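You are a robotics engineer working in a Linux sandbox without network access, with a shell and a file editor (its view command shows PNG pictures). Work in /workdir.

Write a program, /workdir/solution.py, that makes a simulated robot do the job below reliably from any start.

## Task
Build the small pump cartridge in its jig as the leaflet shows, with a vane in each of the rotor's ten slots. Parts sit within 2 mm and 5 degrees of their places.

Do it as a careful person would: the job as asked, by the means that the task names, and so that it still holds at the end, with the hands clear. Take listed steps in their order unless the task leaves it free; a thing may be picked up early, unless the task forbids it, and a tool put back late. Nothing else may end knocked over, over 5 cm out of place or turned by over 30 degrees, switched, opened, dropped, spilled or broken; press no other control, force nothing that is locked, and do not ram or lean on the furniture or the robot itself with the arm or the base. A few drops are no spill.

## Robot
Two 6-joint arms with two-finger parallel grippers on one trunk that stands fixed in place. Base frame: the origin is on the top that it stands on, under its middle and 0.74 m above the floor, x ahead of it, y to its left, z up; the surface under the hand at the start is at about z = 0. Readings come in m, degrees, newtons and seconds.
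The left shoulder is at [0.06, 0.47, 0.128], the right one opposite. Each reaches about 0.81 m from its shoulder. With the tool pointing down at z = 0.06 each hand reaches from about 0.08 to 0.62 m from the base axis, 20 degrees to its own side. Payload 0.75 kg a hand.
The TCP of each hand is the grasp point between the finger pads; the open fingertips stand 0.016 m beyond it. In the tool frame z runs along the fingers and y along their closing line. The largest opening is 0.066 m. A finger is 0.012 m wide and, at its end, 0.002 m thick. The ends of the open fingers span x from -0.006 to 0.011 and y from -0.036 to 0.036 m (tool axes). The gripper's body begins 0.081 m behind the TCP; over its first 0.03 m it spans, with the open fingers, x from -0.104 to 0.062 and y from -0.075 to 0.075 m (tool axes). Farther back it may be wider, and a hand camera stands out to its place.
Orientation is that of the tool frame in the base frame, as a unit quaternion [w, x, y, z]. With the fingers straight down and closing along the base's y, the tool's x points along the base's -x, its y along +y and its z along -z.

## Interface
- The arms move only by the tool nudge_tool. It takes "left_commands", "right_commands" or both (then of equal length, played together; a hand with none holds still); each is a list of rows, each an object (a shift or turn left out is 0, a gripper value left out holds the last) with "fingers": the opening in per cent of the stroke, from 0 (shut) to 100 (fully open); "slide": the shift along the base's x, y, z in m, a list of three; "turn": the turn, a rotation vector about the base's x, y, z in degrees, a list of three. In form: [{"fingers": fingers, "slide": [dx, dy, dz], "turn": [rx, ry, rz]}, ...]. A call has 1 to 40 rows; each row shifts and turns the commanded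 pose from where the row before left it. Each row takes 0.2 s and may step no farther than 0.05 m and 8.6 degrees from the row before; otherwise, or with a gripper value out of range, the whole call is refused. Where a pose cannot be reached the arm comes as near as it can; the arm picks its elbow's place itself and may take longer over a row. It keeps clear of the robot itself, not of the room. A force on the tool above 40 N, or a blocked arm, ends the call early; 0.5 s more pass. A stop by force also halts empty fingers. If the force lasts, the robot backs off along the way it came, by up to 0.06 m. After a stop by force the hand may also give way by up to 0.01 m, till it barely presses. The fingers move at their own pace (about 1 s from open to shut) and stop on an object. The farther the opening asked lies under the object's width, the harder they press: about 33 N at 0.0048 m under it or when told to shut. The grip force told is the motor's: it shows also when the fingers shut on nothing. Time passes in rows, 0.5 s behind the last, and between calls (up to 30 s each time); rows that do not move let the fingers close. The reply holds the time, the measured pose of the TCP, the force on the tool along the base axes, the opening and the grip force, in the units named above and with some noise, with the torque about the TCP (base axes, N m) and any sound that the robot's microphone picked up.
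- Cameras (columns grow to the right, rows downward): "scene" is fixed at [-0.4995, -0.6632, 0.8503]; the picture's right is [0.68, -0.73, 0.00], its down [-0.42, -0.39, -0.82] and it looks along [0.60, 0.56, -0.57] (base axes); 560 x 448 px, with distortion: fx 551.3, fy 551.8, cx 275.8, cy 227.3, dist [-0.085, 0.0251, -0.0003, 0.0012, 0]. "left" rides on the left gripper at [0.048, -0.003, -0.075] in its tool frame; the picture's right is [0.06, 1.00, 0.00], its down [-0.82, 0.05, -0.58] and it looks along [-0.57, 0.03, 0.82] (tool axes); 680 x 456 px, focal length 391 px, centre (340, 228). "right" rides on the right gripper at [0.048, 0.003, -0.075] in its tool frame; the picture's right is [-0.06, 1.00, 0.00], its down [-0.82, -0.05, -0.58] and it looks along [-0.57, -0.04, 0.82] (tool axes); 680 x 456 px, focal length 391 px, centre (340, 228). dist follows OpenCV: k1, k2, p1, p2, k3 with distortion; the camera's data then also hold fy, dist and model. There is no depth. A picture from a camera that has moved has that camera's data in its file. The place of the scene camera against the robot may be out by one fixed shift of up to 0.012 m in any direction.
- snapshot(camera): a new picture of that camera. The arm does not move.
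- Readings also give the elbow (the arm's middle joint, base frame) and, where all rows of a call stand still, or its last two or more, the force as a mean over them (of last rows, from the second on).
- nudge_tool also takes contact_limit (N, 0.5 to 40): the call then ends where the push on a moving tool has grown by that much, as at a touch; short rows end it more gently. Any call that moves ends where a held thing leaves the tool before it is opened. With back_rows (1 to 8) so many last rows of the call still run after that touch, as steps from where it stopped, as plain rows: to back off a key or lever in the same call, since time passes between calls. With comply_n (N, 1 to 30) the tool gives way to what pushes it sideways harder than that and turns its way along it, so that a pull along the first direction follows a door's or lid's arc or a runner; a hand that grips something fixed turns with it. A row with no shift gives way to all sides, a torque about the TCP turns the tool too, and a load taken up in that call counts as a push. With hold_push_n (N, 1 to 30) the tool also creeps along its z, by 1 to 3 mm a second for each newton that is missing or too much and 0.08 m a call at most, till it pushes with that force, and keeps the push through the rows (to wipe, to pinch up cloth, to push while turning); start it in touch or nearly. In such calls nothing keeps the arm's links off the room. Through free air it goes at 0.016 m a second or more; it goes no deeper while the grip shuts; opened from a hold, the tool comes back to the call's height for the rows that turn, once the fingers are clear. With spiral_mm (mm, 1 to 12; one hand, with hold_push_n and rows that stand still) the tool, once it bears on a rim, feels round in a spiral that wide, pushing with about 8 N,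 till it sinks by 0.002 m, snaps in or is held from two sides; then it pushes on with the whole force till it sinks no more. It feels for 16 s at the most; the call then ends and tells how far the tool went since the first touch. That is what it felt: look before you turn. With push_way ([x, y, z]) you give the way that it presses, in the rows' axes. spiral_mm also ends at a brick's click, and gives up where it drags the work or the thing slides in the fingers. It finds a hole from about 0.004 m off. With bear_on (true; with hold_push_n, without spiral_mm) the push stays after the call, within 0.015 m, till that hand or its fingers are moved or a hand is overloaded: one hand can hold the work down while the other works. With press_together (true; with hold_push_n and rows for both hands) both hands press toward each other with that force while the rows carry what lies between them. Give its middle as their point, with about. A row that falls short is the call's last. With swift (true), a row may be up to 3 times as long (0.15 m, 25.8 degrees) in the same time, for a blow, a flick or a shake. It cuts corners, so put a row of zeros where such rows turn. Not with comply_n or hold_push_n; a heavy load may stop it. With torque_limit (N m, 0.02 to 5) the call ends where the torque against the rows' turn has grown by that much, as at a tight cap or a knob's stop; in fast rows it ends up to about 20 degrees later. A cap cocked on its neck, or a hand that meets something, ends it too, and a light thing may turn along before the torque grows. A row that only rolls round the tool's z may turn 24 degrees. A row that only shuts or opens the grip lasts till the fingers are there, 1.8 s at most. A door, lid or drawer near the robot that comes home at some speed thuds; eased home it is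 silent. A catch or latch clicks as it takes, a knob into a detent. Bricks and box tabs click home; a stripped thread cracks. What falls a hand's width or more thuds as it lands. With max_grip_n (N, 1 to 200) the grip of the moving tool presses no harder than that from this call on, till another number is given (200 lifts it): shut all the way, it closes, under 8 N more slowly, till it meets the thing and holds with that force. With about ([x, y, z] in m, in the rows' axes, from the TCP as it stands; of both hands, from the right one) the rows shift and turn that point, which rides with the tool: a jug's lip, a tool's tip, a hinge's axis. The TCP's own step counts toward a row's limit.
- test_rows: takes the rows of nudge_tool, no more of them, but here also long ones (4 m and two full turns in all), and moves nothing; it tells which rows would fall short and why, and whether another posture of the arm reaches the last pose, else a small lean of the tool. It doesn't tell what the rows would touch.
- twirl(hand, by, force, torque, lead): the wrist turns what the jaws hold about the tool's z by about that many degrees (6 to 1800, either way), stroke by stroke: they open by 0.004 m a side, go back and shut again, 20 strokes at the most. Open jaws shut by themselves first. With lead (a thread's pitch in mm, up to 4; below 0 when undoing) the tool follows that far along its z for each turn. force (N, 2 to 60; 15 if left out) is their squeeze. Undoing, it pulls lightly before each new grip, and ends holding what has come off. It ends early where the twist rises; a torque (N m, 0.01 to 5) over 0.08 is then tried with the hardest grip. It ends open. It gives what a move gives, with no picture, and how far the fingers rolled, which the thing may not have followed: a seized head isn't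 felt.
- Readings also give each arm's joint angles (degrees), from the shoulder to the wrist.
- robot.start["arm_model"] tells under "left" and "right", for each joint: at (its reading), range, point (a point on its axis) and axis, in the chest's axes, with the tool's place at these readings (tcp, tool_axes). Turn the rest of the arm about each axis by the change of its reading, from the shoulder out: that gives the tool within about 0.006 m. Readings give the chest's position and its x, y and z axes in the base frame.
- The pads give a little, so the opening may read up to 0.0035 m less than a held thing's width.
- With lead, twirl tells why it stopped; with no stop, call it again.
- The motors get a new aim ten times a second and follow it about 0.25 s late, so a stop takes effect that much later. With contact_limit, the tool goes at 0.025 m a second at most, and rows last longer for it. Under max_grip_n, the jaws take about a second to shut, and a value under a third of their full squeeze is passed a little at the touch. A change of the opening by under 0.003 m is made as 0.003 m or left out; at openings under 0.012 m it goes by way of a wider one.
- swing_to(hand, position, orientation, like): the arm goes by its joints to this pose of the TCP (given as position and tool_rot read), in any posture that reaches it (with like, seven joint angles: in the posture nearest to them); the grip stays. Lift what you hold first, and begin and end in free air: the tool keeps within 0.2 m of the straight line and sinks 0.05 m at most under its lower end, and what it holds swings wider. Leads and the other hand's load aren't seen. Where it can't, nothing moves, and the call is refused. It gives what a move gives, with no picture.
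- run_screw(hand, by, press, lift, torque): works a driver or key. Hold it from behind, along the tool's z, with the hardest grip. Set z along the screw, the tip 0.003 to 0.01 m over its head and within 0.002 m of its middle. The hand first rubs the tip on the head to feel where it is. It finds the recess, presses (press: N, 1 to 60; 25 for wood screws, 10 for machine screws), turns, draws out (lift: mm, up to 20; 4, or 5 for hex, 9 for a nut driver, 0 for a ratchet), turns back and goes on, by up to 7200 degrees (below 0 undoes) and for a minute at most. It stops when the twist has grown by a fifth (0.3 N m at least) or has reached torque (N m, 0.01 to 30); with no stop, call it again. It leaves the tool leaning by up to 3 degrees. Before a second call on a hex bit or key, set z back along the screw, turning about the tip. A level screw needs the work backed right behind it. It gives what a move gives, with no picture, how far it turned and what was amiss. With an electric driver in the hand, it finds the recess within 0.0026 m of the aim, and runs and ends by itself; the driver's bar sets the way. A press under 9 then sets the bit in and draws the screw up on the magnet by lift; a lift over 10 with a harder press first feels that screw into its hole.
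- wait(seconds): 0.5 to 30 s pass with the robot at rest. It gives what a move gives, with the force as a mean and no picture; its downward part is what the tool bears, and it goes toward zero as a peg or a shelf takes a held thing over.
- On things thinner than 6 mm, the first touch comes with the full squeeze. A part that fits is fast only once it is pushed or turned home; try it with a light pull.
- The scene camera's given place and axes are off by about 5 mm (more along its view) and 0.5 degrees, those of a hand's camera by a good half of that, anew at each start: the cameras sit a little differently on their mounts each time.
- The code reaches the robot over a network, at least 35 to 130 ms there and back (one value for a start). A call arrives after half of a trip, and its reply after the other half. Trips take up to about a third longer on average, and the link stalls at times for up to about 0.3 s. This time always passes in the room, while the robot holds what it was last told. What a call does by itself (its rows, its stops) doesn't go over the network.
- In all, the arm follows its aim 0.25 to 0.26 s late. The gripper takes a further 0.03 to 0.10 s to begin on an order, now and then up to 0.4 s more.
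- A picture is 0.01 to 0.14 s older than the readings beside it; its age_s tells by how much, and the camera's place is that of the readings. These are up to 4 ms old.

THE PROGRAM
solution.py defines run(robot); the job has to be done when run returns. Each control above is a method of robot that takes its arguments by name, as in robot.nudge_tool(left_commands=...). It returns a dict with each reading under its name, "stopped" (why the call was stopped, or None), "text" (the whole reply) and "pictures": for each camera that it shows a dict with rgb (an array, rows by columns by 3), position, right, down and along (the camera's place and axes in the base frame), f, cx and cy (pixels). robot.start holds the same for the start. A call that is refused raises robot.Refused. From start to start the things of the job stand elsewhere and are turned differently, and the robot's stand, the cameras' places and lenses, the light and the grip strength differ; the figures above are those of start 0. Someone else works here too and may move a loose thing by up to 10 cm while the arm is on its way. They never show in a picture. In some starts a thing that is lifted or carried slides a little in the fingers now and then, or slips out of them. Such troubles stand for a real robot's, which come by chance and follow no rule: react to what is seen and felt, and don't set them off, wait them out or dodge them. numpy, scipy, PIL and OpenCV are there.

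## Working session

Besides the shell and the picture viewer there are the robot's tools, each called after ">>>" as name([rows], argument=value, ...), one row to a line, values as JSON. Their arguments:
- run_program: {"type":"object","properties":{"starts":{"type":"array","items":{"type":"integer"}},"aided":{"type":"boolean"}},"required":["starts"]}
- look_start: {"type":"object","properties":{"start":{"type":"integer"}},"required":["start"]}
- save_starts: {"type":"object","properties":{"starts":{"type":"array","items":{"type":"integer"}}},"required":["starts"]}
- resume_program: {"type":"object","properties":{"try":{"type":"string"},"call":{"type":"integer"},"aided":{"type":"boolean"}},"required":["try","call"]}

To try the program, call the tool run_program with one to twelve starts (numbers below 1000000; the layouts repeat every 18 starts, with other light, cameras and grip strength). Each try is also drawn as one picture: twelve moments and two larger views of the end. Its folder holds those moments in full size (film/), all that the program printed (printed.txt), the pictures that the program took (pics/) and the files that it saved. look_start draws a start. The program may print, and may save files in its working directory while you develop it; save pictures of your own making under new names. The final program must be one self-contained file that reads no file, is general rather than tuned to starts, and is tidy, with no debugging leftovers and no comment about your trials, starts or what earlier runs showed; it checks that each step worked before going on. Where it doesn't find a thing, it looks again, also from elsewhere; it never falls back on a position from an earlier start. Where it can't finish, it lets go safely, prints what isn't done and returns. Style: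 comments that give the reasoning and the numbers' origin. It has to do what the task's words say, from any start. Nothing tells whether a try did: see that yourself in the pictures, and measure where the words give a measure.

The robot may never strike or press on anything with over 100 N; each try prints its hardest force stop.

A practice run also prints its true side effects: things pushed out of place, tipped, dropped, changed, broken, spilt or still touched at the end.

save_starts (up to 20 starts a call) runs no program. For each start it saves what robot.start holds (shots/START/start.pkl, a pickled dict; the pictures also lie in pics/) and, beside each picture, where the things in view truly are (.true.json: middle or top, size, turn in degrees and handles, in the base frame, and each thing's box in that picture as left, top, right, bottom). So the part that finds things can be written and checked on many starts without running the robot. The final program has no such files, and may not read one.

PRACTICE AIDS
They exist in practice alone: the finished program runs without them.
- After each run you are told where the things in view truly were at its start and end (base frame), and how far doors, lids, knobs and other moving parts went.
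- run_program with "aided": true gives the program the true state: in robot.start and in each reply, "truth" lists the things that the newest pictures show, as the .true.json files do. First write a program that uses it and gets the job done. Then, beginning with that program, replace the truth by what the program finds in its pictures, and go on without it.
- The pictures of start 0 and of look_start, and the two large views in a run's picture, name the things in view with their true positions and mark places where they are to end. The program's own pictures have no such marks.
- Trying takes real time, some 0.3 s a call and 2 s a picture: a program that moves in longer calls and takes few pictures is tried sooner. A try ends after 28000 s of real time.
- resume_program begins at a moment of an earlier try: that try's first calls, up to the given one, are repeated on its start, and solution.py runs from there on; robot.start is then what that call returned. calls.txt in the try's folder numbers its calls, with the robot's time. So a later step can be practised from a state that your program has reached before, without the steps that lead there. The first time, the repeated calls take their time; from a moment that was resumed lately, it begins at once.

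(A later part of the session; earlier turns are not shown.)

```bash
cd /workdir; cat src/a_head.py src/d_arm.py
```

```text
"""Builds the small pump cartridge: rotor, cam ring, ten vanes, inlet cover.

Lengths are in mm and angles in degrees; poses are 4x4 matrices in the base frame.
"""
import copy
from collections import namedtuple
from contextlib import contextmanager
from itertools import product, starmap

import cv2
import numpy as np
from scipy.optimize import least_squares
from scipy.spatial.transform import Rotation

UP = np.array([0.0, 0.0, 1.0])


class Trouble(Exception):
    """A step that could not be done."""


class Slip(Trouble):
    """What a hand held has left it."""


class Halt(Trouble):
    """A move was ended by force. The command then falls back to where the arm is, and a loaded arm sags."""


@contextmanager
def tolerating(subject):
    """Tells what went wrong and goes on, so that the caller can try again."""
    try:
        yield
    except Trouble as trouble:
        print(f"{subject}: {trouble}.")


# ---------------------------------------------------------------- poses

def rot(vector):
    """Rotation matrix of a rotation vector in degrees."""
    return cv2.Rodrigues(np.radians(np.asarray(vector, float)))[0]


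def rotvec(matrix):
    return Rotation.from_matrix(matrix[:3, :3]).as_rotvec(degrees=True)


def pose(place=(0, 0, 0), axes=None):
    T = np.eye(4)
    T[:3, 3] = place
    if axes is not None:
        T[:3, :3] = axes
    return T


def level(place, yaw):
    """An upright pose."""
    return pose(place, rot(UP * yaw))


def inv(T):
    return pose(-T[:3, :3].T @ T[:3, 3], T[:3, :3].T)


def apply(T, points):
    return np.asarray(points, float) @ T[:3, :3].T + T[:3, 3]


def nudged(T, twist):
    """T shifted by twist[:3] and turned about its own origin by twist[3:], along the outer axes."""
    return pose(T[:3, 3] + twist[:3], rot(twist[3:]) @ T[:3, :3])


def twist_to(T, goal):
    """The twist with which nudged() takes T to goal."""
    return np.r_[goal[:3, 3] - T[:3, 3], rotvec(goal[:3, :3] @ T[:3, :3].T)]


def raised(T, height):
    return pose(T[:3, 3] + UP * height, T[:3, :3])


def at_height(T, height):
    return raised(T, height - T[2, 3])


def backed(T, height):
    """A tool pose drawn back along the fingers till it is that much higher. However the tool
    leans, what lay between them then stays in its camera's picture."""
    return T @ pose(UP * height / T[2, 2])


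def upright(T):
    return level(T[:3, 3], yaw_of(T))


def yaw_of(T):
    return np.degrees(np.arctan2(T[1, 0] - T[0, 1], T[0, 0] + T[1, 1]))


def tilt_of(T):
    return np.degrees(np.arccos(np.clip(T[2, 2], -1, 1)))


def wrap(angle, period=360.0):
    return (angle + period / 2) % period - period / 2


def polar(radius, angle, z=0.0):
    return np.array([radius * np.cos(np.radians(angle)), radius * np.sin(np.radians(angle)), z])


def bearing(vector):
    return np.degrees(np.arctan2(vector[1], vector[0]))


def norm(vector):
    return float(np.linalg.norm(vector))


def unit(vectors):
    return vectors / np.maximum(np.linalg.norm(vectors, axis=-1, keepdims=True), 1e-9)


def pointing_down(yaw, lean=0.0):
    """Tool axes with the fingers down. The camera then looks along the bearing yaw;
    a positive lean swings the fingertips back under it, so that it looks more steeply."""
    return rot(UP * yaw) @ rot([0, 180 + lean, 0])


# ---------------------------------------------------------------- the arms

JOINTS = [0, 1, 3, 4, 5, 6]       # of the seven readings, the third belongs to no joint
STROKE = 66.0
TRAVEL_HEIGHT = 150.0             # of the TCP: whatever hangs from it then clears the pins by 25 mm
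# Friction: a moving joint trails its command by this much, and rests while the command is nearer.
PLAY = np.array([0.18, 0.63, 0.45, 0.22, 0.28, 0.32])
BASE_LIMIT = 77.5                 # turned a degree less than this, an arm meets the robot's body
HAND_MIDDLE = -117 * UP           # in the tool frame: where the weight of the wrist, the hand and a part acts
# The gripper's rail, bracket and camera in the tool frame, as the other hand's camera shows them.
GRIPPER_BODY = np.array([[x, y, -81] for x in (-22, 22) for y in range(-75, 76, 25)]
                        + [[x, y, -102] for x in (-104, -75, -45) for y in (-40, 0, 40)]
                        + [[x, y, z] for x, z in ((44, -68), (64, -80)) for y in (-15, 15)])


def gripper_hull(opening):
    """Points on the outside of the gripper and its fingers, in the tool frame."""
    fingers = [[x, side * (opening / 2 + y), z] for side in (-1, 1)
               for x, y, z in ((-2, 2, 15), (9, 2, 15), (-12, 15, -15), (14, 15, -15), (-20, 35, -45), (22, 35, -45))]
    return np.vstack([GRIPPER_BODY, fingers])


class Chain:
    """An arm's kinematics."""

    def __init__(self, model, chest):
        self.home = np.array(model["at"])[JOINTS]
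        self.limits = np.array(model["range"])[JOINTS]
        self.limits[0, 1] = BASE_LIMIT
        self.limits[2, 0] += 33   # this bend in the elbow keeps 15 mm of reach in hand for the command's lead
        self.points = np.array(model["point"])[JOINTS] * 1000 + chest
        self.axes = unit(np.array(model["axis"])[JOINTS])
        self.tool = pose(np.array(model["tcp"]) * 1000 + chest,
                         Rotation.from_matrix(np.array(model["tool_axes"]).T).as_matrix())
        self.shoulder = self.points[1]

    def forward(self, angles):
        """The tool's pose and its Jacobian."""
        T, points, axes = np.eye(4), [], []
        for point, axis, change in zip(self.points, self.axes, angles - self.home):
            points.append(apply(T, point))
            axes.append(T[:3, :3] @ axis)
            turn = rot(axis * change)
            T = T @ pose(point - turn @ point, turn)
        T = T @ self.tool
        return T, np.vstack([np.radians(np.cross(axes, T[:3, 3] - np.array(points))).T, np.transpose(axes)])

    def solve(self, goal):
        """Joint angles for a pose in the elbow-up posture, or None if it is out of reach."""
        angles = np.array([bearing(goal[:3, 3] - self.shoulder) * self.axes[0, 2], 0, 80, 0, 100, 0])
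        T, jacobian = self.forward(angles)
        angles[5] += wrap(yaw_of(goal @ inv(T))) * np.sign(jacobian[5, 5])
        for _ in range(16):
            T, jacobian = self.forward(angles)
            miss = twist_to(T, goal)
            if norm(miss) < 0.01:
                return np.r_[angles[:5], wrap(angles[5])]
            change = np.linalg.solve(jacobian.T @ jacobian + 1e-3 * np.eye(6), jacobian.T @ miss)
            angles += change * min(1.0, 25 / abs(change).max())
        return None

    def margin(self, angles):
        """Degrees to the nearest joint limit."""
        return min((angles - self.limits[:, 0]).min(), (self.limits[:, 1] - angles).min())


class Arm:
    """One arm with its camera. self.pose is the TCP's reading, corrected by the joint offsets
    found so far. Every move is sent as the difference between a goal and that pose, so sag and
    friction make the arm stop short rather than overshoot."""

    def __init__(self, robot, side):
        self.robot, self.side = robot, side
        self.sign = 1 if side == "left" else -1
        self.chain = Chain(robot.start["arm_model"][side], np.array(robot.start["chest position"]) * 1000)
        self.offsets, self.mount_known = np.zeros(6), False
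        self.jig = None           # where this arm, once calibrated, sees the jig; the two differ by up to 25 mm
        self.holding = 0.0        # the opening, while something is held
        self.lead = np.zeros(6)   # how far each joint's command is ahead of it, apart from the sag
        self.shunned = []         # poses that it failed to get to
        along = unit(np.array([-0.5738, 0.0345 * self.sign, 0.8183]))
        down = unit(np.cross(along, [0.06 * self.sign, 0.9982, 0]))
        self.mount = pose([47.6, -2.9 * self.sign, -75.7], np.array([np.cross(down, along), down, along]).T)
        self.note(robot.start)
        self.calibrate_mount(robot.start["pictures"][side])

    def note(self, reply):
        w, x, y, z = reply[f"{self.side}_tool_rot"]
        self.reading = pose(np.array(reply[f"{self.side}_position"]) * 1000,
                            Rotation.from_quat([x, y, z, w]).as_matrix())
        self.angles = np.array(reply[f"{self.side}_joint angles"])[JOINTS]
        self.opening = reply[f"{self.side}_gripper_width"] * 1000
        self.force = np.array(reply[f"{self.side}_force"])
        self.halted = reply["stopped"]
        self.stopped = self.halted or next((reply[key] for key in reply if "out of reach" in key), None)
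        self.reply = reply  #D

    def corrected(self, reading, angles, offsets):
        return reading @ inv(self.chain.forward(angles)[0]) @ self.chain.forward(angles + offsets)[0]

    @property
    def pose(self):
        return self.corrected(self.reading, self.angles, self.offsets)

    # ------------------------------------------------------------ moving

    def in_joints(self, twists):
        return np.linalg.solve(self.chain.forward(self.angles)[1], np.transpose(twists)).T

    def play(self, twists, opening=None, rest=1):
        """Sends one row for each twist, then some that stand still while the arm catches up."""
        rows = [{"slide": (twist[:3] / 1000).tolist(), "turn": twist[3:].tolist()} for twist in twists]
        rows += [{} for _ in range(rest)]
        if opening is not None:
            rows[0]["fingers"] = float(np.clip(100 * opening / STROKE, 0, 100))
            self.holding = 0.0
        before = self.reading
        for first in range(0, len(rows), 40):
            try:
                self.note(self.robot.nudge_tool(**{f"{self.side}_commands": rows[first:first + 40]}))
            except self.robot.Refused as refusal:
                raise Trouble(f"a move was refused: {refusal}") from refusal
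            if self.stopped:
                break
        self.track_lead(self.in_joints(np.reshape(twists, (-1, 6))), self.in_joints(twist_to(before, self.reading)))
        if self.opening < 0.6 * self.holding:
            self.holding = 0.0
            raise Slip("it slipped out of the fingers")
        if self.halted:
            raise Halt(self.halted)

    def track_lead(self, steps, went):
        """Over a short move the readings tell the lead; over a long one the sag changes too much."""
        if self.stopped:
            self.lead = np.zeros(6)
        elif abs(steps).sum(0).max() < 3:
            lead = np.clip(self.lead + steps.sum(0) - went, -1.2 * PLAY, 1.2 * PLAY)
            self.lead = np.where(abs(went) > 0.25, (lead + PLAY * np.sign(went)) / 2, lead)
        else:
            for step in steps:
                self.lead = np.clip(self.lead + step, -PLAY, PLAY)

    def slack(self, twist):
        """The row that takes up the play of those joints that the twist is going to move."""
        wanted = self.in_joints(twist)
        way = np.sign(wanted)
        missing = way * np.maximum(PLAY - way * self.lead, 0) * np.minimum(abs(wanted) / 0.12, 1)
        return self.chain.forward(self.angles)[1] @ missing

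    def creep(self, twist, step=3.0):
        """A short, straight move, slow enough for the arm not to swing on at its end."""
        count = int(max(norm(twist[:3]) / step, norm(twist[3:]) / 3)) + 1
        self.play([self.slack(twist)] + [twist / count] * count)

    def lift(self, height):
        self.creep(np.r_[UP * max(height, 0), 0, 0, 0], step=6)

    def come_down(self, goal, tolerance, tries=6):
        """Steps down to a pose, correcting sideways on the way. Turning back up would cost the
        shoulder's whole play and shake the rest, so the pose may end a little low."""
        for _ in range(tries):
            miss = twist_to(self.pose, goal)
            if norm(miss[:2]) < tolerance and miss[2] > -1.5 and norm(miss[3:]) < 1:
                break
            miss[2] = min(0.0, miss[2] if miss[2] > -4 else 0.75 * miss[2])
            self.creep(miss)

    def go(self, *goals, speed=35.0, opening=None):
        """Legs through the goals, eased in and out. A short leg is straight. A long one swings as
        the joints do, which keeps them inside their ranges, but its height changes evenly."""
        path, angles = [self.reading], self.angles
        for goal in goals:
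            end = self.chain.solve(goal)
            if end is None:
                raise Trouble(f"the {self.side} arm cannot reach {np.round(goal[:3, 3])}")
            end = end - self.offsets
            here, there = path[-1], self.chain.forward(end)[0]
            rounding = twist_to(self.chain.forward(angles)[0], here)
            way = twist_to(here, there)
            count = int(1.5 * max(norm(way[:3]) / speed, max(norm(way[3:]), *abs(end - angles)[3:]) / 7)) + 1
            for t in np.arange(1, count + 1) / count:
                t = t * t * (3 - 2 * t)
                T = nudged(self.chain.forward(angles + t * (end - angles))[0], rounding * (1 - t))
                even = slice(0 if norm(way[:2]) < 40 else 2, 3)
                T[even, 3] = here[even, 3] + t * way[even]
                path.append(T)
            angles = end
        twists = []
        for a, b in zip(path, path[1:]):
            twist = twist_to(a, b)
            parts = int(max(norm(twist[:3]) / 49, norm(twist[3:]) / 8.4)) + 1
            twists += [twist / parts] * parts
        self.play(twists, opening)

    def above(self, T):
        """Where to turn from going up to going across; a little lower if the arm cannot rise that far."""
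        for height in (TRAVEL_HEIGHT, TRAVEL_HEIGHT - 20, TRAVEL_HEIGHT - 40):
            if height > T[2, 3] + 12 and self.margin(at_height(T, height)) > min(0, self.margin(T)) - 0.5:
                return at_height(T, height)
        return T

    def travel(self, goal, opening=None):
        """Up, across above everything on the bench, and down to the goal. At the edge of its
        reach the arm may break off a row; it then goes on from there."""
        for _ in range(4 * (self.chain.solve(goal) is not None)):
            here = self.pose
            corners = [corner for T in (here, goal) for corner in [self.above(T)] if corner is not T]
            if norm((goal - here)[:2, 3]) < 25 and norm(rotvec(goal @ inv(here))) < 20:
                corners = []
            try:
                self.go(*corners, goal, opening=opening)
            except Halt:
                self.lift((self.above(self.pose) - self.pose)[2, 3])
                continue
            if not self.stopped or norm((goal - self.pose)[:3, 3]) < 20:
                return
        self.shunned.append(goal)
        raise Trouble(f"the {self.side} arm does not get there")

    def grip(self, opening):
        """Moves the fingers alone and waits until they stand still."""
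        self.play([], opening, rest=2)
        for _ in range(4):
            before = self.opening
            self.play([], rest=1)
            if abs(self.opening - before) < 0.3:
                break

    def take_hold(self, width):
        """Shuts the fingers on something of about that width."""
        self.grip(0.0)
        if abs(self.opening - width) > min(3.0, 0.6 * width):
            raise Trouble(f"the fingers shut to {self.opening:.1f} mm instead of {width:.1f} mm")
        self.holding = self.opening

    def let_go(self, lift):
        """Opens just enough to come free, as other things may stand close by, and draws back.
        A hand that was pressing may jolt as it opens; the stop that follows takes the push away."""
        opening = max(14.0, self.opening + 11)
        try:
            self.grip(opening)
        except Halt:
            self.grip(opening)
        self.lift(lift)

    # ------------------------------------------------------------ choosing poses

    def margin(self, goal):
        angles = self.chain.solve(goal)
        return -np.inf if angles is None else self.chain.margin(angles - self.offsets)

    def strain(self, goal, reach=np.inf):
        """How awkward a pose is for the joints; infinite if it is out of reach. With the elbow bent
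        by under 50 degrees the hand wanders by several mm in small moves, and sooner under a load.
        reach is how far out the middle of the hand may be for the shoulder still to lift that load."""
        angles = self.chain.solve(goal)
        margin = 0 if angles is None else self.chain.margin(angles - self.offsets)
        if margin < 2.5:
            return np.inf
        stretch = max(0, (70 if reach < np.inf else 60) - angles[2])
        overload = max(0, norm((apply(goal, HAND_MIDDLE) - self.chain.shoulder)[:2]) - reach + 25)
        failures = sum(norm(twist_to(T, goal) * [1, 1, 0.3, 1, 1, 1]) < 30 for T in self.shunned)
        return (2 * max(0, 8 - margin) + 0.02 * abs(angles - self.angles).sum() + 0.1 * stretch ** 2
                + 0.05 * overload ** 2 + 80 * failures)

    def aimed_at(self, point, distance, yaw, lean):
        """The tool pose that shows a point in the free part of the picture, above the fingertips."""
        axes = pointing_down(yaw, lean)
        ray = self.mount[:3, :3] @ unit(np.array([0, -0.2, 1]))
        return pose(point - axes @ (self.mount[:3, 3] + distance * ray), axes)

    # ------------------------------------------------------------ seeing

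    def look(self):
        self.play([])   # a picture may be older than the readings, so stand still first
        picture = self.robot.snapshot(camera=self.side)["pictures"][self.side]
        if not self.mount_known and self.opening > STROKE - 1:
            self.calibrate_mount(picture)
        return View(picture, self.pose, self.mount, self.opening)

    def look_from(self, goal, opening):
        """A close view. Coming from farther out, where it sags more, the arm may arrive 30 mm high."""
        self.travel(goal, opening)
        if norm((goal - self.pose)[:3, 3]) > 10:
            self.come_down(goal, 0, tries=1)
        return self.look()

    def calibrate_mount(self, picture):
        """The camera sits some 2 mm differently each time; the open fingers' outline tells how."""
        view = View(picture, np.eye(4), self.mount, None)
        fingers = view.fit(finger_shape(self.opening), np.eye(4), [3, 3, 3, 0.25, 0.25, 0.25],
                           reaches=(30, 20, 12, 8, 5, 3, 2, 2))
        if fingers.score > 0.8:
            self.mount, self.mount_known = inv(fingers.pose) @ self.mount, True

    def calibrate_joints(self, records):
        """Finds the joint offsets under which all sightings of one thing agree and show it level
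        on the bench. A record is a reading, its joint angles and the thing in the tool frame.
        Returns the thing's pose."""
        def misses(x):
            errors = np.array([twist_to(level(x[6:9], x[9]), self.corrected(reading, angles, x[:6]) @ thing)
                               for reading, angles, thing in records])
            # Each term is scaled by its scatter: a sighting's, the offsets' and that of the bench's height.
            return np.r_[np.ravel(errors / [0.4, 0.4, 0.4, 0.3, 0.3, 0.2]), x[:6] / [1, 1, 1, 2, 2, 2], x[8] / 4]
        first = records[0][0] @ records[0][2]
        x = least_squares(misses, np.r_[self.offsets, first[:3, 3], yaw_of(first)], loss="soft_l1").x
        self.offsets = x[:6]
        return level(x[6:9], x[9])
```

```bash
cd /workdir; cat src/g_vanes.py
```

```text
# ---------------------------------------------------------------- the vanes
# Every vane goes in at the same side of the ring, where the cam leaves the most room and the
# slot lies in the arm's own plane, so that the shoulder's and elbow's errors run along the slot.
# The vane then serves as a handle to turn the next slot there.

VANE_GRIP = 8.0                    # how far the pads reach down a vane
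VANE_OPENING = 16.0
SLOT_HOME = 25.6                   # radius of a vane's middle at the slot's foot
TIP_IN = 3.0                       # a vane comes to stand where its lower end is, so that end leads by this angle
SLOTS = np.arange(10) * SLOT_PITCH
ALL_POCKETS = range(len(POCKETS))
# Its camera sees a held vane along the pads, and so cannot tell whether it has turned between them.
# Where it does not go in, its end is taken to lie off by these amounts in turn; a slot has 4 mm to spare.
GUESSES = (0, 0, -2.5, 2.5, 0, -5.5, 5.5, -2.5, 2.5, -8.5, 8.5)
# Leaning back, the camera sees under the fingers and the arm reaches farther; the best first.
LEANS = (-22, -15, -28, -34, -41, -47, -8, 0)
# way: in which the rotor is turned; costs: of bringing a vane there, for each pocket
Station = namedtuple("Station", "arm bearing way costs")
# number, side: the pocket, and from where it is approached; slot: its bearing on the rotor;
# facing: the vane's bearing against the slot's; turn: of the rotor afterwards
Move = namedtuple("Move", "cost number side lean slot facing turn")


def vane_grasp(lean):
    return grasp_at(UP * BODY, VANE_GRIP, 0, lean)


def aim_radius(angle):
    """Where a vane's middle goes in at a bearing in the jig: halfway from the slot's foot to the cam's chamfer."""
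    return (SLOT_FOOT + cam_radius(angle) + 0.4) / 2


def in_slot(frame, slot, radius, height, facing, tilt=0.0):
    """A vane's pose at a slot's bearing. Facing 180, its x points inward and the camera stays outside."""
    return frame @ level(polar(radius, slot, height), slot) @ pose(axes=rot([0, tilt, 0]) @ rot(UP * facing))


def as_gripped(arm, grasp, seen):
    """A vane's pose in the tool frame. The pads set its plane; only its place and turn in that
    plane are as they were seen."""
    offset = twist_to(np.eye(4), grasp @ inv(arm.pose) @ seen)
    return inv(grasp) @ nudged(np.eye(4), offset * [1, 0, 1, 0, 1, 0])


def feed(arm, shape, held, mouth, see, deepest=BODY, short=2.5):
    """Lowers a held vane into an opening until the fingertips are 5 mm above it; let go, it slides
    the rest. mouth() is the pose in which it meets the opening, and see(view, others) renews that.
    The push is too light to turn it between the pads, so it has gone in if the hand gets down,
    or stays no more than short above. Returns its pose in the tool frame and how deep it is."""
    for guess in GUESSES:
        hover = raised(mouth(), 10) @ inv(held)
        if norm(twist_to(arm.pose, hover)) > 20:
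            arm.travel(raised(hover, 12))
        arm.come_down(hover, 2.0, tries=2)
        view = arm.look()
        vane = view.fit(shape, view.tool @ held, [0.03, 0.4, 0.03, 0.7, 0.05, 0.5])
        print('held', guess, twist_to(np.eye(4), inv(view.tool @ held) @ vane.pose))  #D
        seen = inv(view.tool) @ vane.pose if vane.score > FAIR else held
        if see(view, [(shape, view.tool @ seen)]):
            seen = seen @ pose([guess, 0, 0])
            goal = mouth() @ inv(seen)
            depth = min(deepest, apply(goal, gripper_hull(0))[:, 2].min() - mouth()[2, 3] - 5)
            touch_down(arm, goal)
            if sink(arm, goal[2, 3] - depth, PUSH, goal[2, 3] - PUSH) < short:
                return seen, depth
        arm.lift(14 + (mouth() - arm.pose @ held)[2, 3])
    raise Trouble("it does not go in")


def slot_is_filled(view, rotor, slot):
    """An empty slot has under 0.7 of the brightness of the rotor's top beside it, a vane's end
    over 1.0. None if the view does not show the slot."""
    inside = apply(rotor, [polar(radius, slot, BODY) for radius in np.arange(25, 29.1, 0.5)])
    beside = apply(rotor, [polar(radius, slot + off, BODY) for radius in (24, 26, 28) for off in (-14, 14)])
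    if not view.unhidden(np.vstack([inside, beside]), [(PLATE, rotor @ pose(-UP * PLATE_TOP))]).all():
        return None
    inside, beside = (np.median(view.colours(view.project(points)[None]).mean(2)) for points in (inside, beside))
    print('   slot', slot, round(inside), round(beside))  #D
    return inside > 0.8 * beside


class VaneFitter(Builder):
    """Also brings the vanes from their block into the rotor's slots."""

    def __init__(self, robot):
        super().__init__(robot)
        self.stock = set(ALL_POCKETS)   # the pockets that hold a vane
        self.empty = list(SLOTS)        # bearings of the empty slots, on the rotor

    @property
    def rotor(self):
        return self.places["jig"] @ self.built["rotor"][1]

    @property
    def turned(self):
        return yaw_of(self.built["rotor"][1])

    @property
    def turn_due(self):
        """The least turn after which the rotor stands as the leaflet draws it: a slot on the cam's long axis."""
        return wrap(90 - self.turned, SLOT_PITCH)

    def in_pocket(self, number, side=0):
        return self.places["block"] @ level(POCKETS[number], side)

    def over_pocket(self, number, side, lean):
        """The tool's pose for the last look at a vane; from a little behind, its faces show."""
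        return raised(backed(self.in_pocket(number, side) @ pose([-10, 0, 0]) @ vane_grasp(lean), HOVER - 15), 15)

    # ------------------------------------------------------------ taking stock

    def see_rotor(self, view, others=()):
        """Renews the jig's place, the rotor's turn on the shaft and its place within its bore's play."""
        if not self.see_jig(view, others):
            return False
        jig = self.places["jig"]
        expected, others = jig @ level(UP * PLATE_TOP, self.turned), [(self.stack(["rotor"]), jig), *others]
        sighting = best_of(ROTOR, [view.fit(ROTOR, expected, [0.5, 0.5, 0.5, 0.4, 0.4, 3], others),
                                   view.find(ROTOR, expected, 2, [0.5, 0.5, 0.5, 0.4, 0.4, 10], others=others)])
        if sighting.score > FAIR:
            self.built["rotor"] = ROTOR, inv(jig) @ sighting.pose
        return sighting.score > FAIR

    def see_block(self, view, others=()):
        """Renews the block's place, if the view shows it about where it was."""
        others = [(VANE, self.in_pocket(number)) for number in self.stock] + list(others)
        sighting = view.find(BLOCK, upright(self.places["block"]), 15, LEVEL, 4, others)
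        if sighting.score < GOOD or sighting.seen < 60:
            return False
        self.places["block"] = sighting.pose
        return True

    def see_vane(self, view, number, side=0):
        """The vane in a pocket. It has play there, and may lean towards either face by 5 degrees."""
        return max((view.fit(VANE, self.in_pocket(number, side) @ pose(axes=rot([lean, 0, 0])),
                             [0.7, 0.7, 0.3, 0.5, 0.5, 2], [(BLOCK, self.places["block"])], (4, 3, 2, 2))
                    for lean in (0, -4, 4)), key=lambda s: s.score)

    def count_slots(self, arm):
        """Looks from above which of the ten slots are empty."""
        self.ready(arm)
        votes = {slot: [] for slot in SLOTS}
        for view in self.views_of(arm, apply(self.places["jig"], UP * STACK_TOP), (150, 160, 170, 180)):
            if self.see_rotor(view):
                for slot in SLOTS:
                    votes[slot] += [vote for vote in [slot_is_filled(view, self.rotor, slot)] if vote is not None]
            if all(abs(2 * sum(vote) - len(vote)) >= 2 for vote in votes.values()):
                break
        if not all(votes.values()):
            raise Trouble("the rotor's slots cannot be made out")
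        self.empty = [slot for slot in SLOTS if np.mean(votes[slot]) <= 0.5]

    def count_pockets(self, arm):
        """Finds the block and looks which pockets hold a vane. From over 20 degrees off the vertical,
        a full pocket scores 0.38 at the least and an empty one at the most; in doubt, the count stays."""
        self.locate(arm, BLOCK)
        unknown = set(ALL_POCKETS)
        for view in self.views_of(arm, apply(self.places["block"], UP * BLOCK_TOP), (200, 220, 200), OBLIQUE):
            if self.see_block(view):
                for number in sorted(unknown):
                    vane = self.see_vane(view, number)
                    oblique = unit((view.camera - vane.pose)[:3, 3])[2] < np.cos(np.radians(20))
                    if oblique and vane.seen >= 60 and not 0.3 < vane.score < FAIR:
                        unknown.remove(number)
                        self.stock = self.stock | {number} if vane.score > 0.3 else self.stock - {number}
            if not unknown:
                break
        print('STOCK', sorted(self.stock), 'unknown', unknown)  #D

    # ------------------------------------------------------------ planning

    def pocket_cost(self, arm, number, lean):
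        """How awkward it is to take a vane, and the side from which it is best done."""
        def cost(side):
            goal = self.in_pocket(number, side) @ vane_grasp(lean)
            return (self.cost(arm, goal, VANE_OPENING, ["block"]) + arm.strain(raised(goal, 50))
                    + self.cost(arm, self.over_pocket(number, side, lean), VANE_OPENING, ["block"]) / 2)
        return min((cost(side), side) for side in (0, 180))

    def slot_cost(self, arm, there, turn, lean, facing=180):
        """How awkward it is to put a vane in at a bearing in the jig, and to turn the rotor with it."""
        jig = self.places["jig"]
        entry = in_slot(jig, there, aim_radius(there), STACK_TOP + 20, facing) @ vane_grasp(lean)
        end = in_slot(jig, there + turn, SLOT_HOME, STACK_TOP - 10, facing, TIP_IN) @ vane_grasp(lean)
        cost = sum(self.cost(arm, T, VANE_OPENING, ["jig"]) for T in (entry, end))
        if cost == np.inf or abs(arm.chain.solve(entry) - arm.chain.solve(end)).max() > 180:
            return np.inf
        askew = wrap(yaw_of(jig) + there - bearing(arm.chain.shoulder - jig[:3, 3]), 180)
        return cost + 0.3 * (abs(askew) + abs(wrap(there - 90, 180)) + abs(lean - LEANS[0])) + 30 * (facing == 0)

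    def choose_station(self):
        """The arm, bearing and way that suit the remaining vanes and the empty slots best.
        Anticlockwise is preferred, as the fitted vanes then stay at their slots' feet."""
        options, empty = [], np.array(self.empty) + self.turned
        for arm in self.arms:
            pockets = np.array([[self.pocket_cost(arm, number, lean)[0] for lean in LEANS] for number in ALL_POCKETS])
            if pockets.min() > FAR:
                continue
            first = min(self.slot_cost(arm, there, 0, lean, facing)
                        for there, lean, facing in product(empty, LEANS, (180, 0)))
            for side, off, way in product((-90, 90), range(-30, 31, 10), (-1, 1)):
                costs = (pockets + [self.slot_cost(arm, side + off, way * SLOT_PITCH, lean) for lean in LEANS]).min(1)
                if max(first, costs.min()) < FAR:
                    total = (np.minimum(costs[list(self.stock or ALL_POCKETS)], 2 * AWKWARD).mean() + 25 * (way < 0)
                             + max(0, first - AWKWARD / 2) + 0.3 * abs(wrap(empty - side - off)).min())
                    options.append((total, Station(arm, side + off, way, costs)))
        if not options:
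            raise Trouble("no arm reaches both the vanes and the jig")
        return min(options, key=lambda option: option[0])[1]

    def choose_move(self, station):
        """The easiest way of bringing a vane into an empty slot: best into one at the station, and
        with the turn that brings the next one there or, at last, the rotor to its place."""
        arm, best = station.arm, Move(FAR, *[None] * 6)
        pockets = {lean: min((*self.pocket_cost(arm, number, lean), number) for number in self.stock) for lean in LEANS}
        to_station = {slot: wrap(station.bearing - self.turned - slot) for slot in self.empty}
        for slot in sorted(self.empty, key=lambda slot: abs(to_station[slot])):
            turns = [turn for other, turn in to_station.items() if other != slot] or self.turn_due + SLOTS - 180
            wanted = min(turns, key=lambda turn: abs(turn - 0.7 * station.way * SLOT_PITCH))
            wanted = np.clip(wanted, -1.5 * SLOT_PITCH, 1.5 * SLOT_PITCH)
            for lean, facing, turn in product(LEANS, (180, 0), (wanted, 0)):
                cost, side, number = pockets[lean]
                cost += 0.6 * abs(to_station[slot]) + 2 * abs(wanted - turn)
                if cost < best.cost:
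                    cost += self.slot_cost(arm, slot + self.turned, turn, lean, facing)
                if cost < best.cost:
                    best = Move(cost, number, side, lean, slot, facing, turn)
        if best.number is None:
            raise Trouble("one of them is out of reach")
        return best

    # ------------------------------------------------------------ one vane

    def take_vane(self, arm, number, side, lean):
        """Grips the vane in a pocket and returns its pose in the tool frame."""
        grasp = vane_grasp(lean)
        view = arm.look_from(self.over_pocket(number, side, lean), VANE_OPENING)
        if not self.see_block(view):
            raise Trouble("the block is no longer where it was")
        self.stock.remove(number)
        vane, pocket = self.see_vane(view, number, side), self.in_pocket(number, side)
        if vane.score < FAIR:
            raise Trouble("its pocket is empty")
        standing = nudged(pocket, twist_to(pocket, vane.pose) * [1, 1, 1, 0, 0, 1])   # as the pads will set it up
        reach_for(arm, standing @ grasp, UP * (VANE_GRIP + 5), 0.8)
        arm.take_hold(VANE_THICKNESS)
        return as_gripped(arm, grasp, standing)

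    def pocket(self, arm, shape, held, number, side):
        """Stands a held vane in a pocket."""
        feed(arm, shape, held, lambda: raised(self.in_pocket(number, side), BLOCK_TOP - POCKETS[number][2]),
             self.see_block, deepest=10, short=5.5)
        arm.let_go(30)
        self.stock.add(number)

    def relay(self, station):
        """Moves vanes into handier pockets, with either arm, where that is easier than bringing
        them straight to the station. Returns whether it moved any."""
        def easiest(arm, number):
            return min((taking + placing + station.costs[pocket], lean, side, pocket, pocket_side)
                       for lean in LEANS for taking, side in [self.pocket_cost(arm, number, lean)]
                       for pocket in set(ALL_POCKETS) - self.stock
                       for placing, pocket_side in [self.pocket_cost(arm, pocket, lean)])
        before = set(self.stock)
        for number in sorted(self.stock, key=lambda number: -station.costs[number])[:len(POCKETS) - len(self.stock)]:
            arm = min(self.arms, key=lambda arm: easiest(arm, number))
            if easiest(arm, number)[0] >= min(FAR, station.costs[number]):
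                continue
            if arm is not self.active:
                self.ready(arm)
                self.locate(arm, BLOCK)
            _, lean, side, pocket, pocket_side = easiest(arm, number)
            print('RELAY', arm.side, number, _, lean, side, pocket, pocket_side)  #D
            held = self.take_vane(arm, number, side, lean)
            arm.lift(45)
            self.pocket(arm, VANE, held, pocket, pocket_side)
        return self.stock != before

    def turn_rotor(self, arm, move, held, depth):
        """Leads the vane round, and inward to its slot's foot so that it stays off the cam."""
        def tool_at(turn, radius, tilt):
            return in_slot(self.rotor, move.slot + turn, radius, BODY - depth, move.facing, tilt) @ inv(held)
        start, end = (0, aim_radius(move.slot + self.turned), 0), (move.turn, SLOT_HOME, TIP_IN)
        poses = list(starmap(tool_at, np.linspace(start, end, 13)))
        twists = [twist_to(a, b) for a, b in zip(poses, poses[1:])]
        arm.play([arm.slack(twists[0])] + twists)
        print('turned', twist_to(np.eye(4), inv(poses[-1] @ held) @ arm.pose @ held), arm.force)  #D
        # Far out, the joints' play may lift the hand on the way; 7 mm in the slot are enough to guide the vane.
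        if sink(arm, poses[-1][2, 3] + 3, PUSH) + 3 > depth - 7:
            arm.shunned.append(poses[-1])
            raise Trouble("it has come out of its slot")
        # Friction keeps the arm about 2 mm short of its command.
        arm.creep(twist_to(arm.pose, tool_at(move.turn, SLOT_HOME - 2, TIP_IN)) * [1, 1, 0, 0, 0, 1], step=1.5)
        print('turned', twist_to(np.eye(4), inv(poses[-1] @ held) @ arm.pose @ held), arm.force)  #D
        self.built["rotor"] = ROTOR, self.built["rotor"][1] @ level((0, 0, 0), move.turn)

    def trim_rotor(self, arm, held):
        """A turn by a vane misses by about 1.5 degrees; the last one is checked while the vane is still held."""
        for _ in range(3):
            view = arm.look()
            if not self.see_rotor(view, [(VANE, view.tool @ held)]) or not 2 < abs(self.turn_due) < 9:
                print('TRIM', round(self.turn_due, 1))  #D
                return
            print('TRIM', round(self.turn_due, 1))  #D
            swivel(arm, self.rotor, self.turn_due)

    def fit_vane(self, arm, move):
        """Brings a vane from its pocket into a slot, turns the rotor on with it, and looks whether it is in."""
        def mouth():
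            return in_slot(self.rotor, move.slot, aim_radius(move.slot + self.turned), BODY, move.facing)
        print('VANE', move, round(move.slot + self.turned))  #D
        held = self.take_vane(arm, move.number, move.side, move.lean)
        try:
            arm.lift(45)
            held, depth = feed(arm, VANE, held, mouth, self.see_rotor)
            self.turn_rotor(arm, move, held, depth)
            if len(self.empty) == 1:
                self.trim_rotor(arm, held)
        except Trouble:
            if arm.holding:
                self.pocket(arm, VANE, held, move.number, move.side)
            raise
        arm.let_go(30)
        view = arm.look()
        if self.see_rotor(view) and slot_is_filled(view, self.rotor, move.slot):
            self.empty.remove(move.slot)
            return
        before = len(self.empty)
        self.count_slots(arm)
        if len(self.empty) >= before:
            raise Trouble("it has not ended up in its slot")
```

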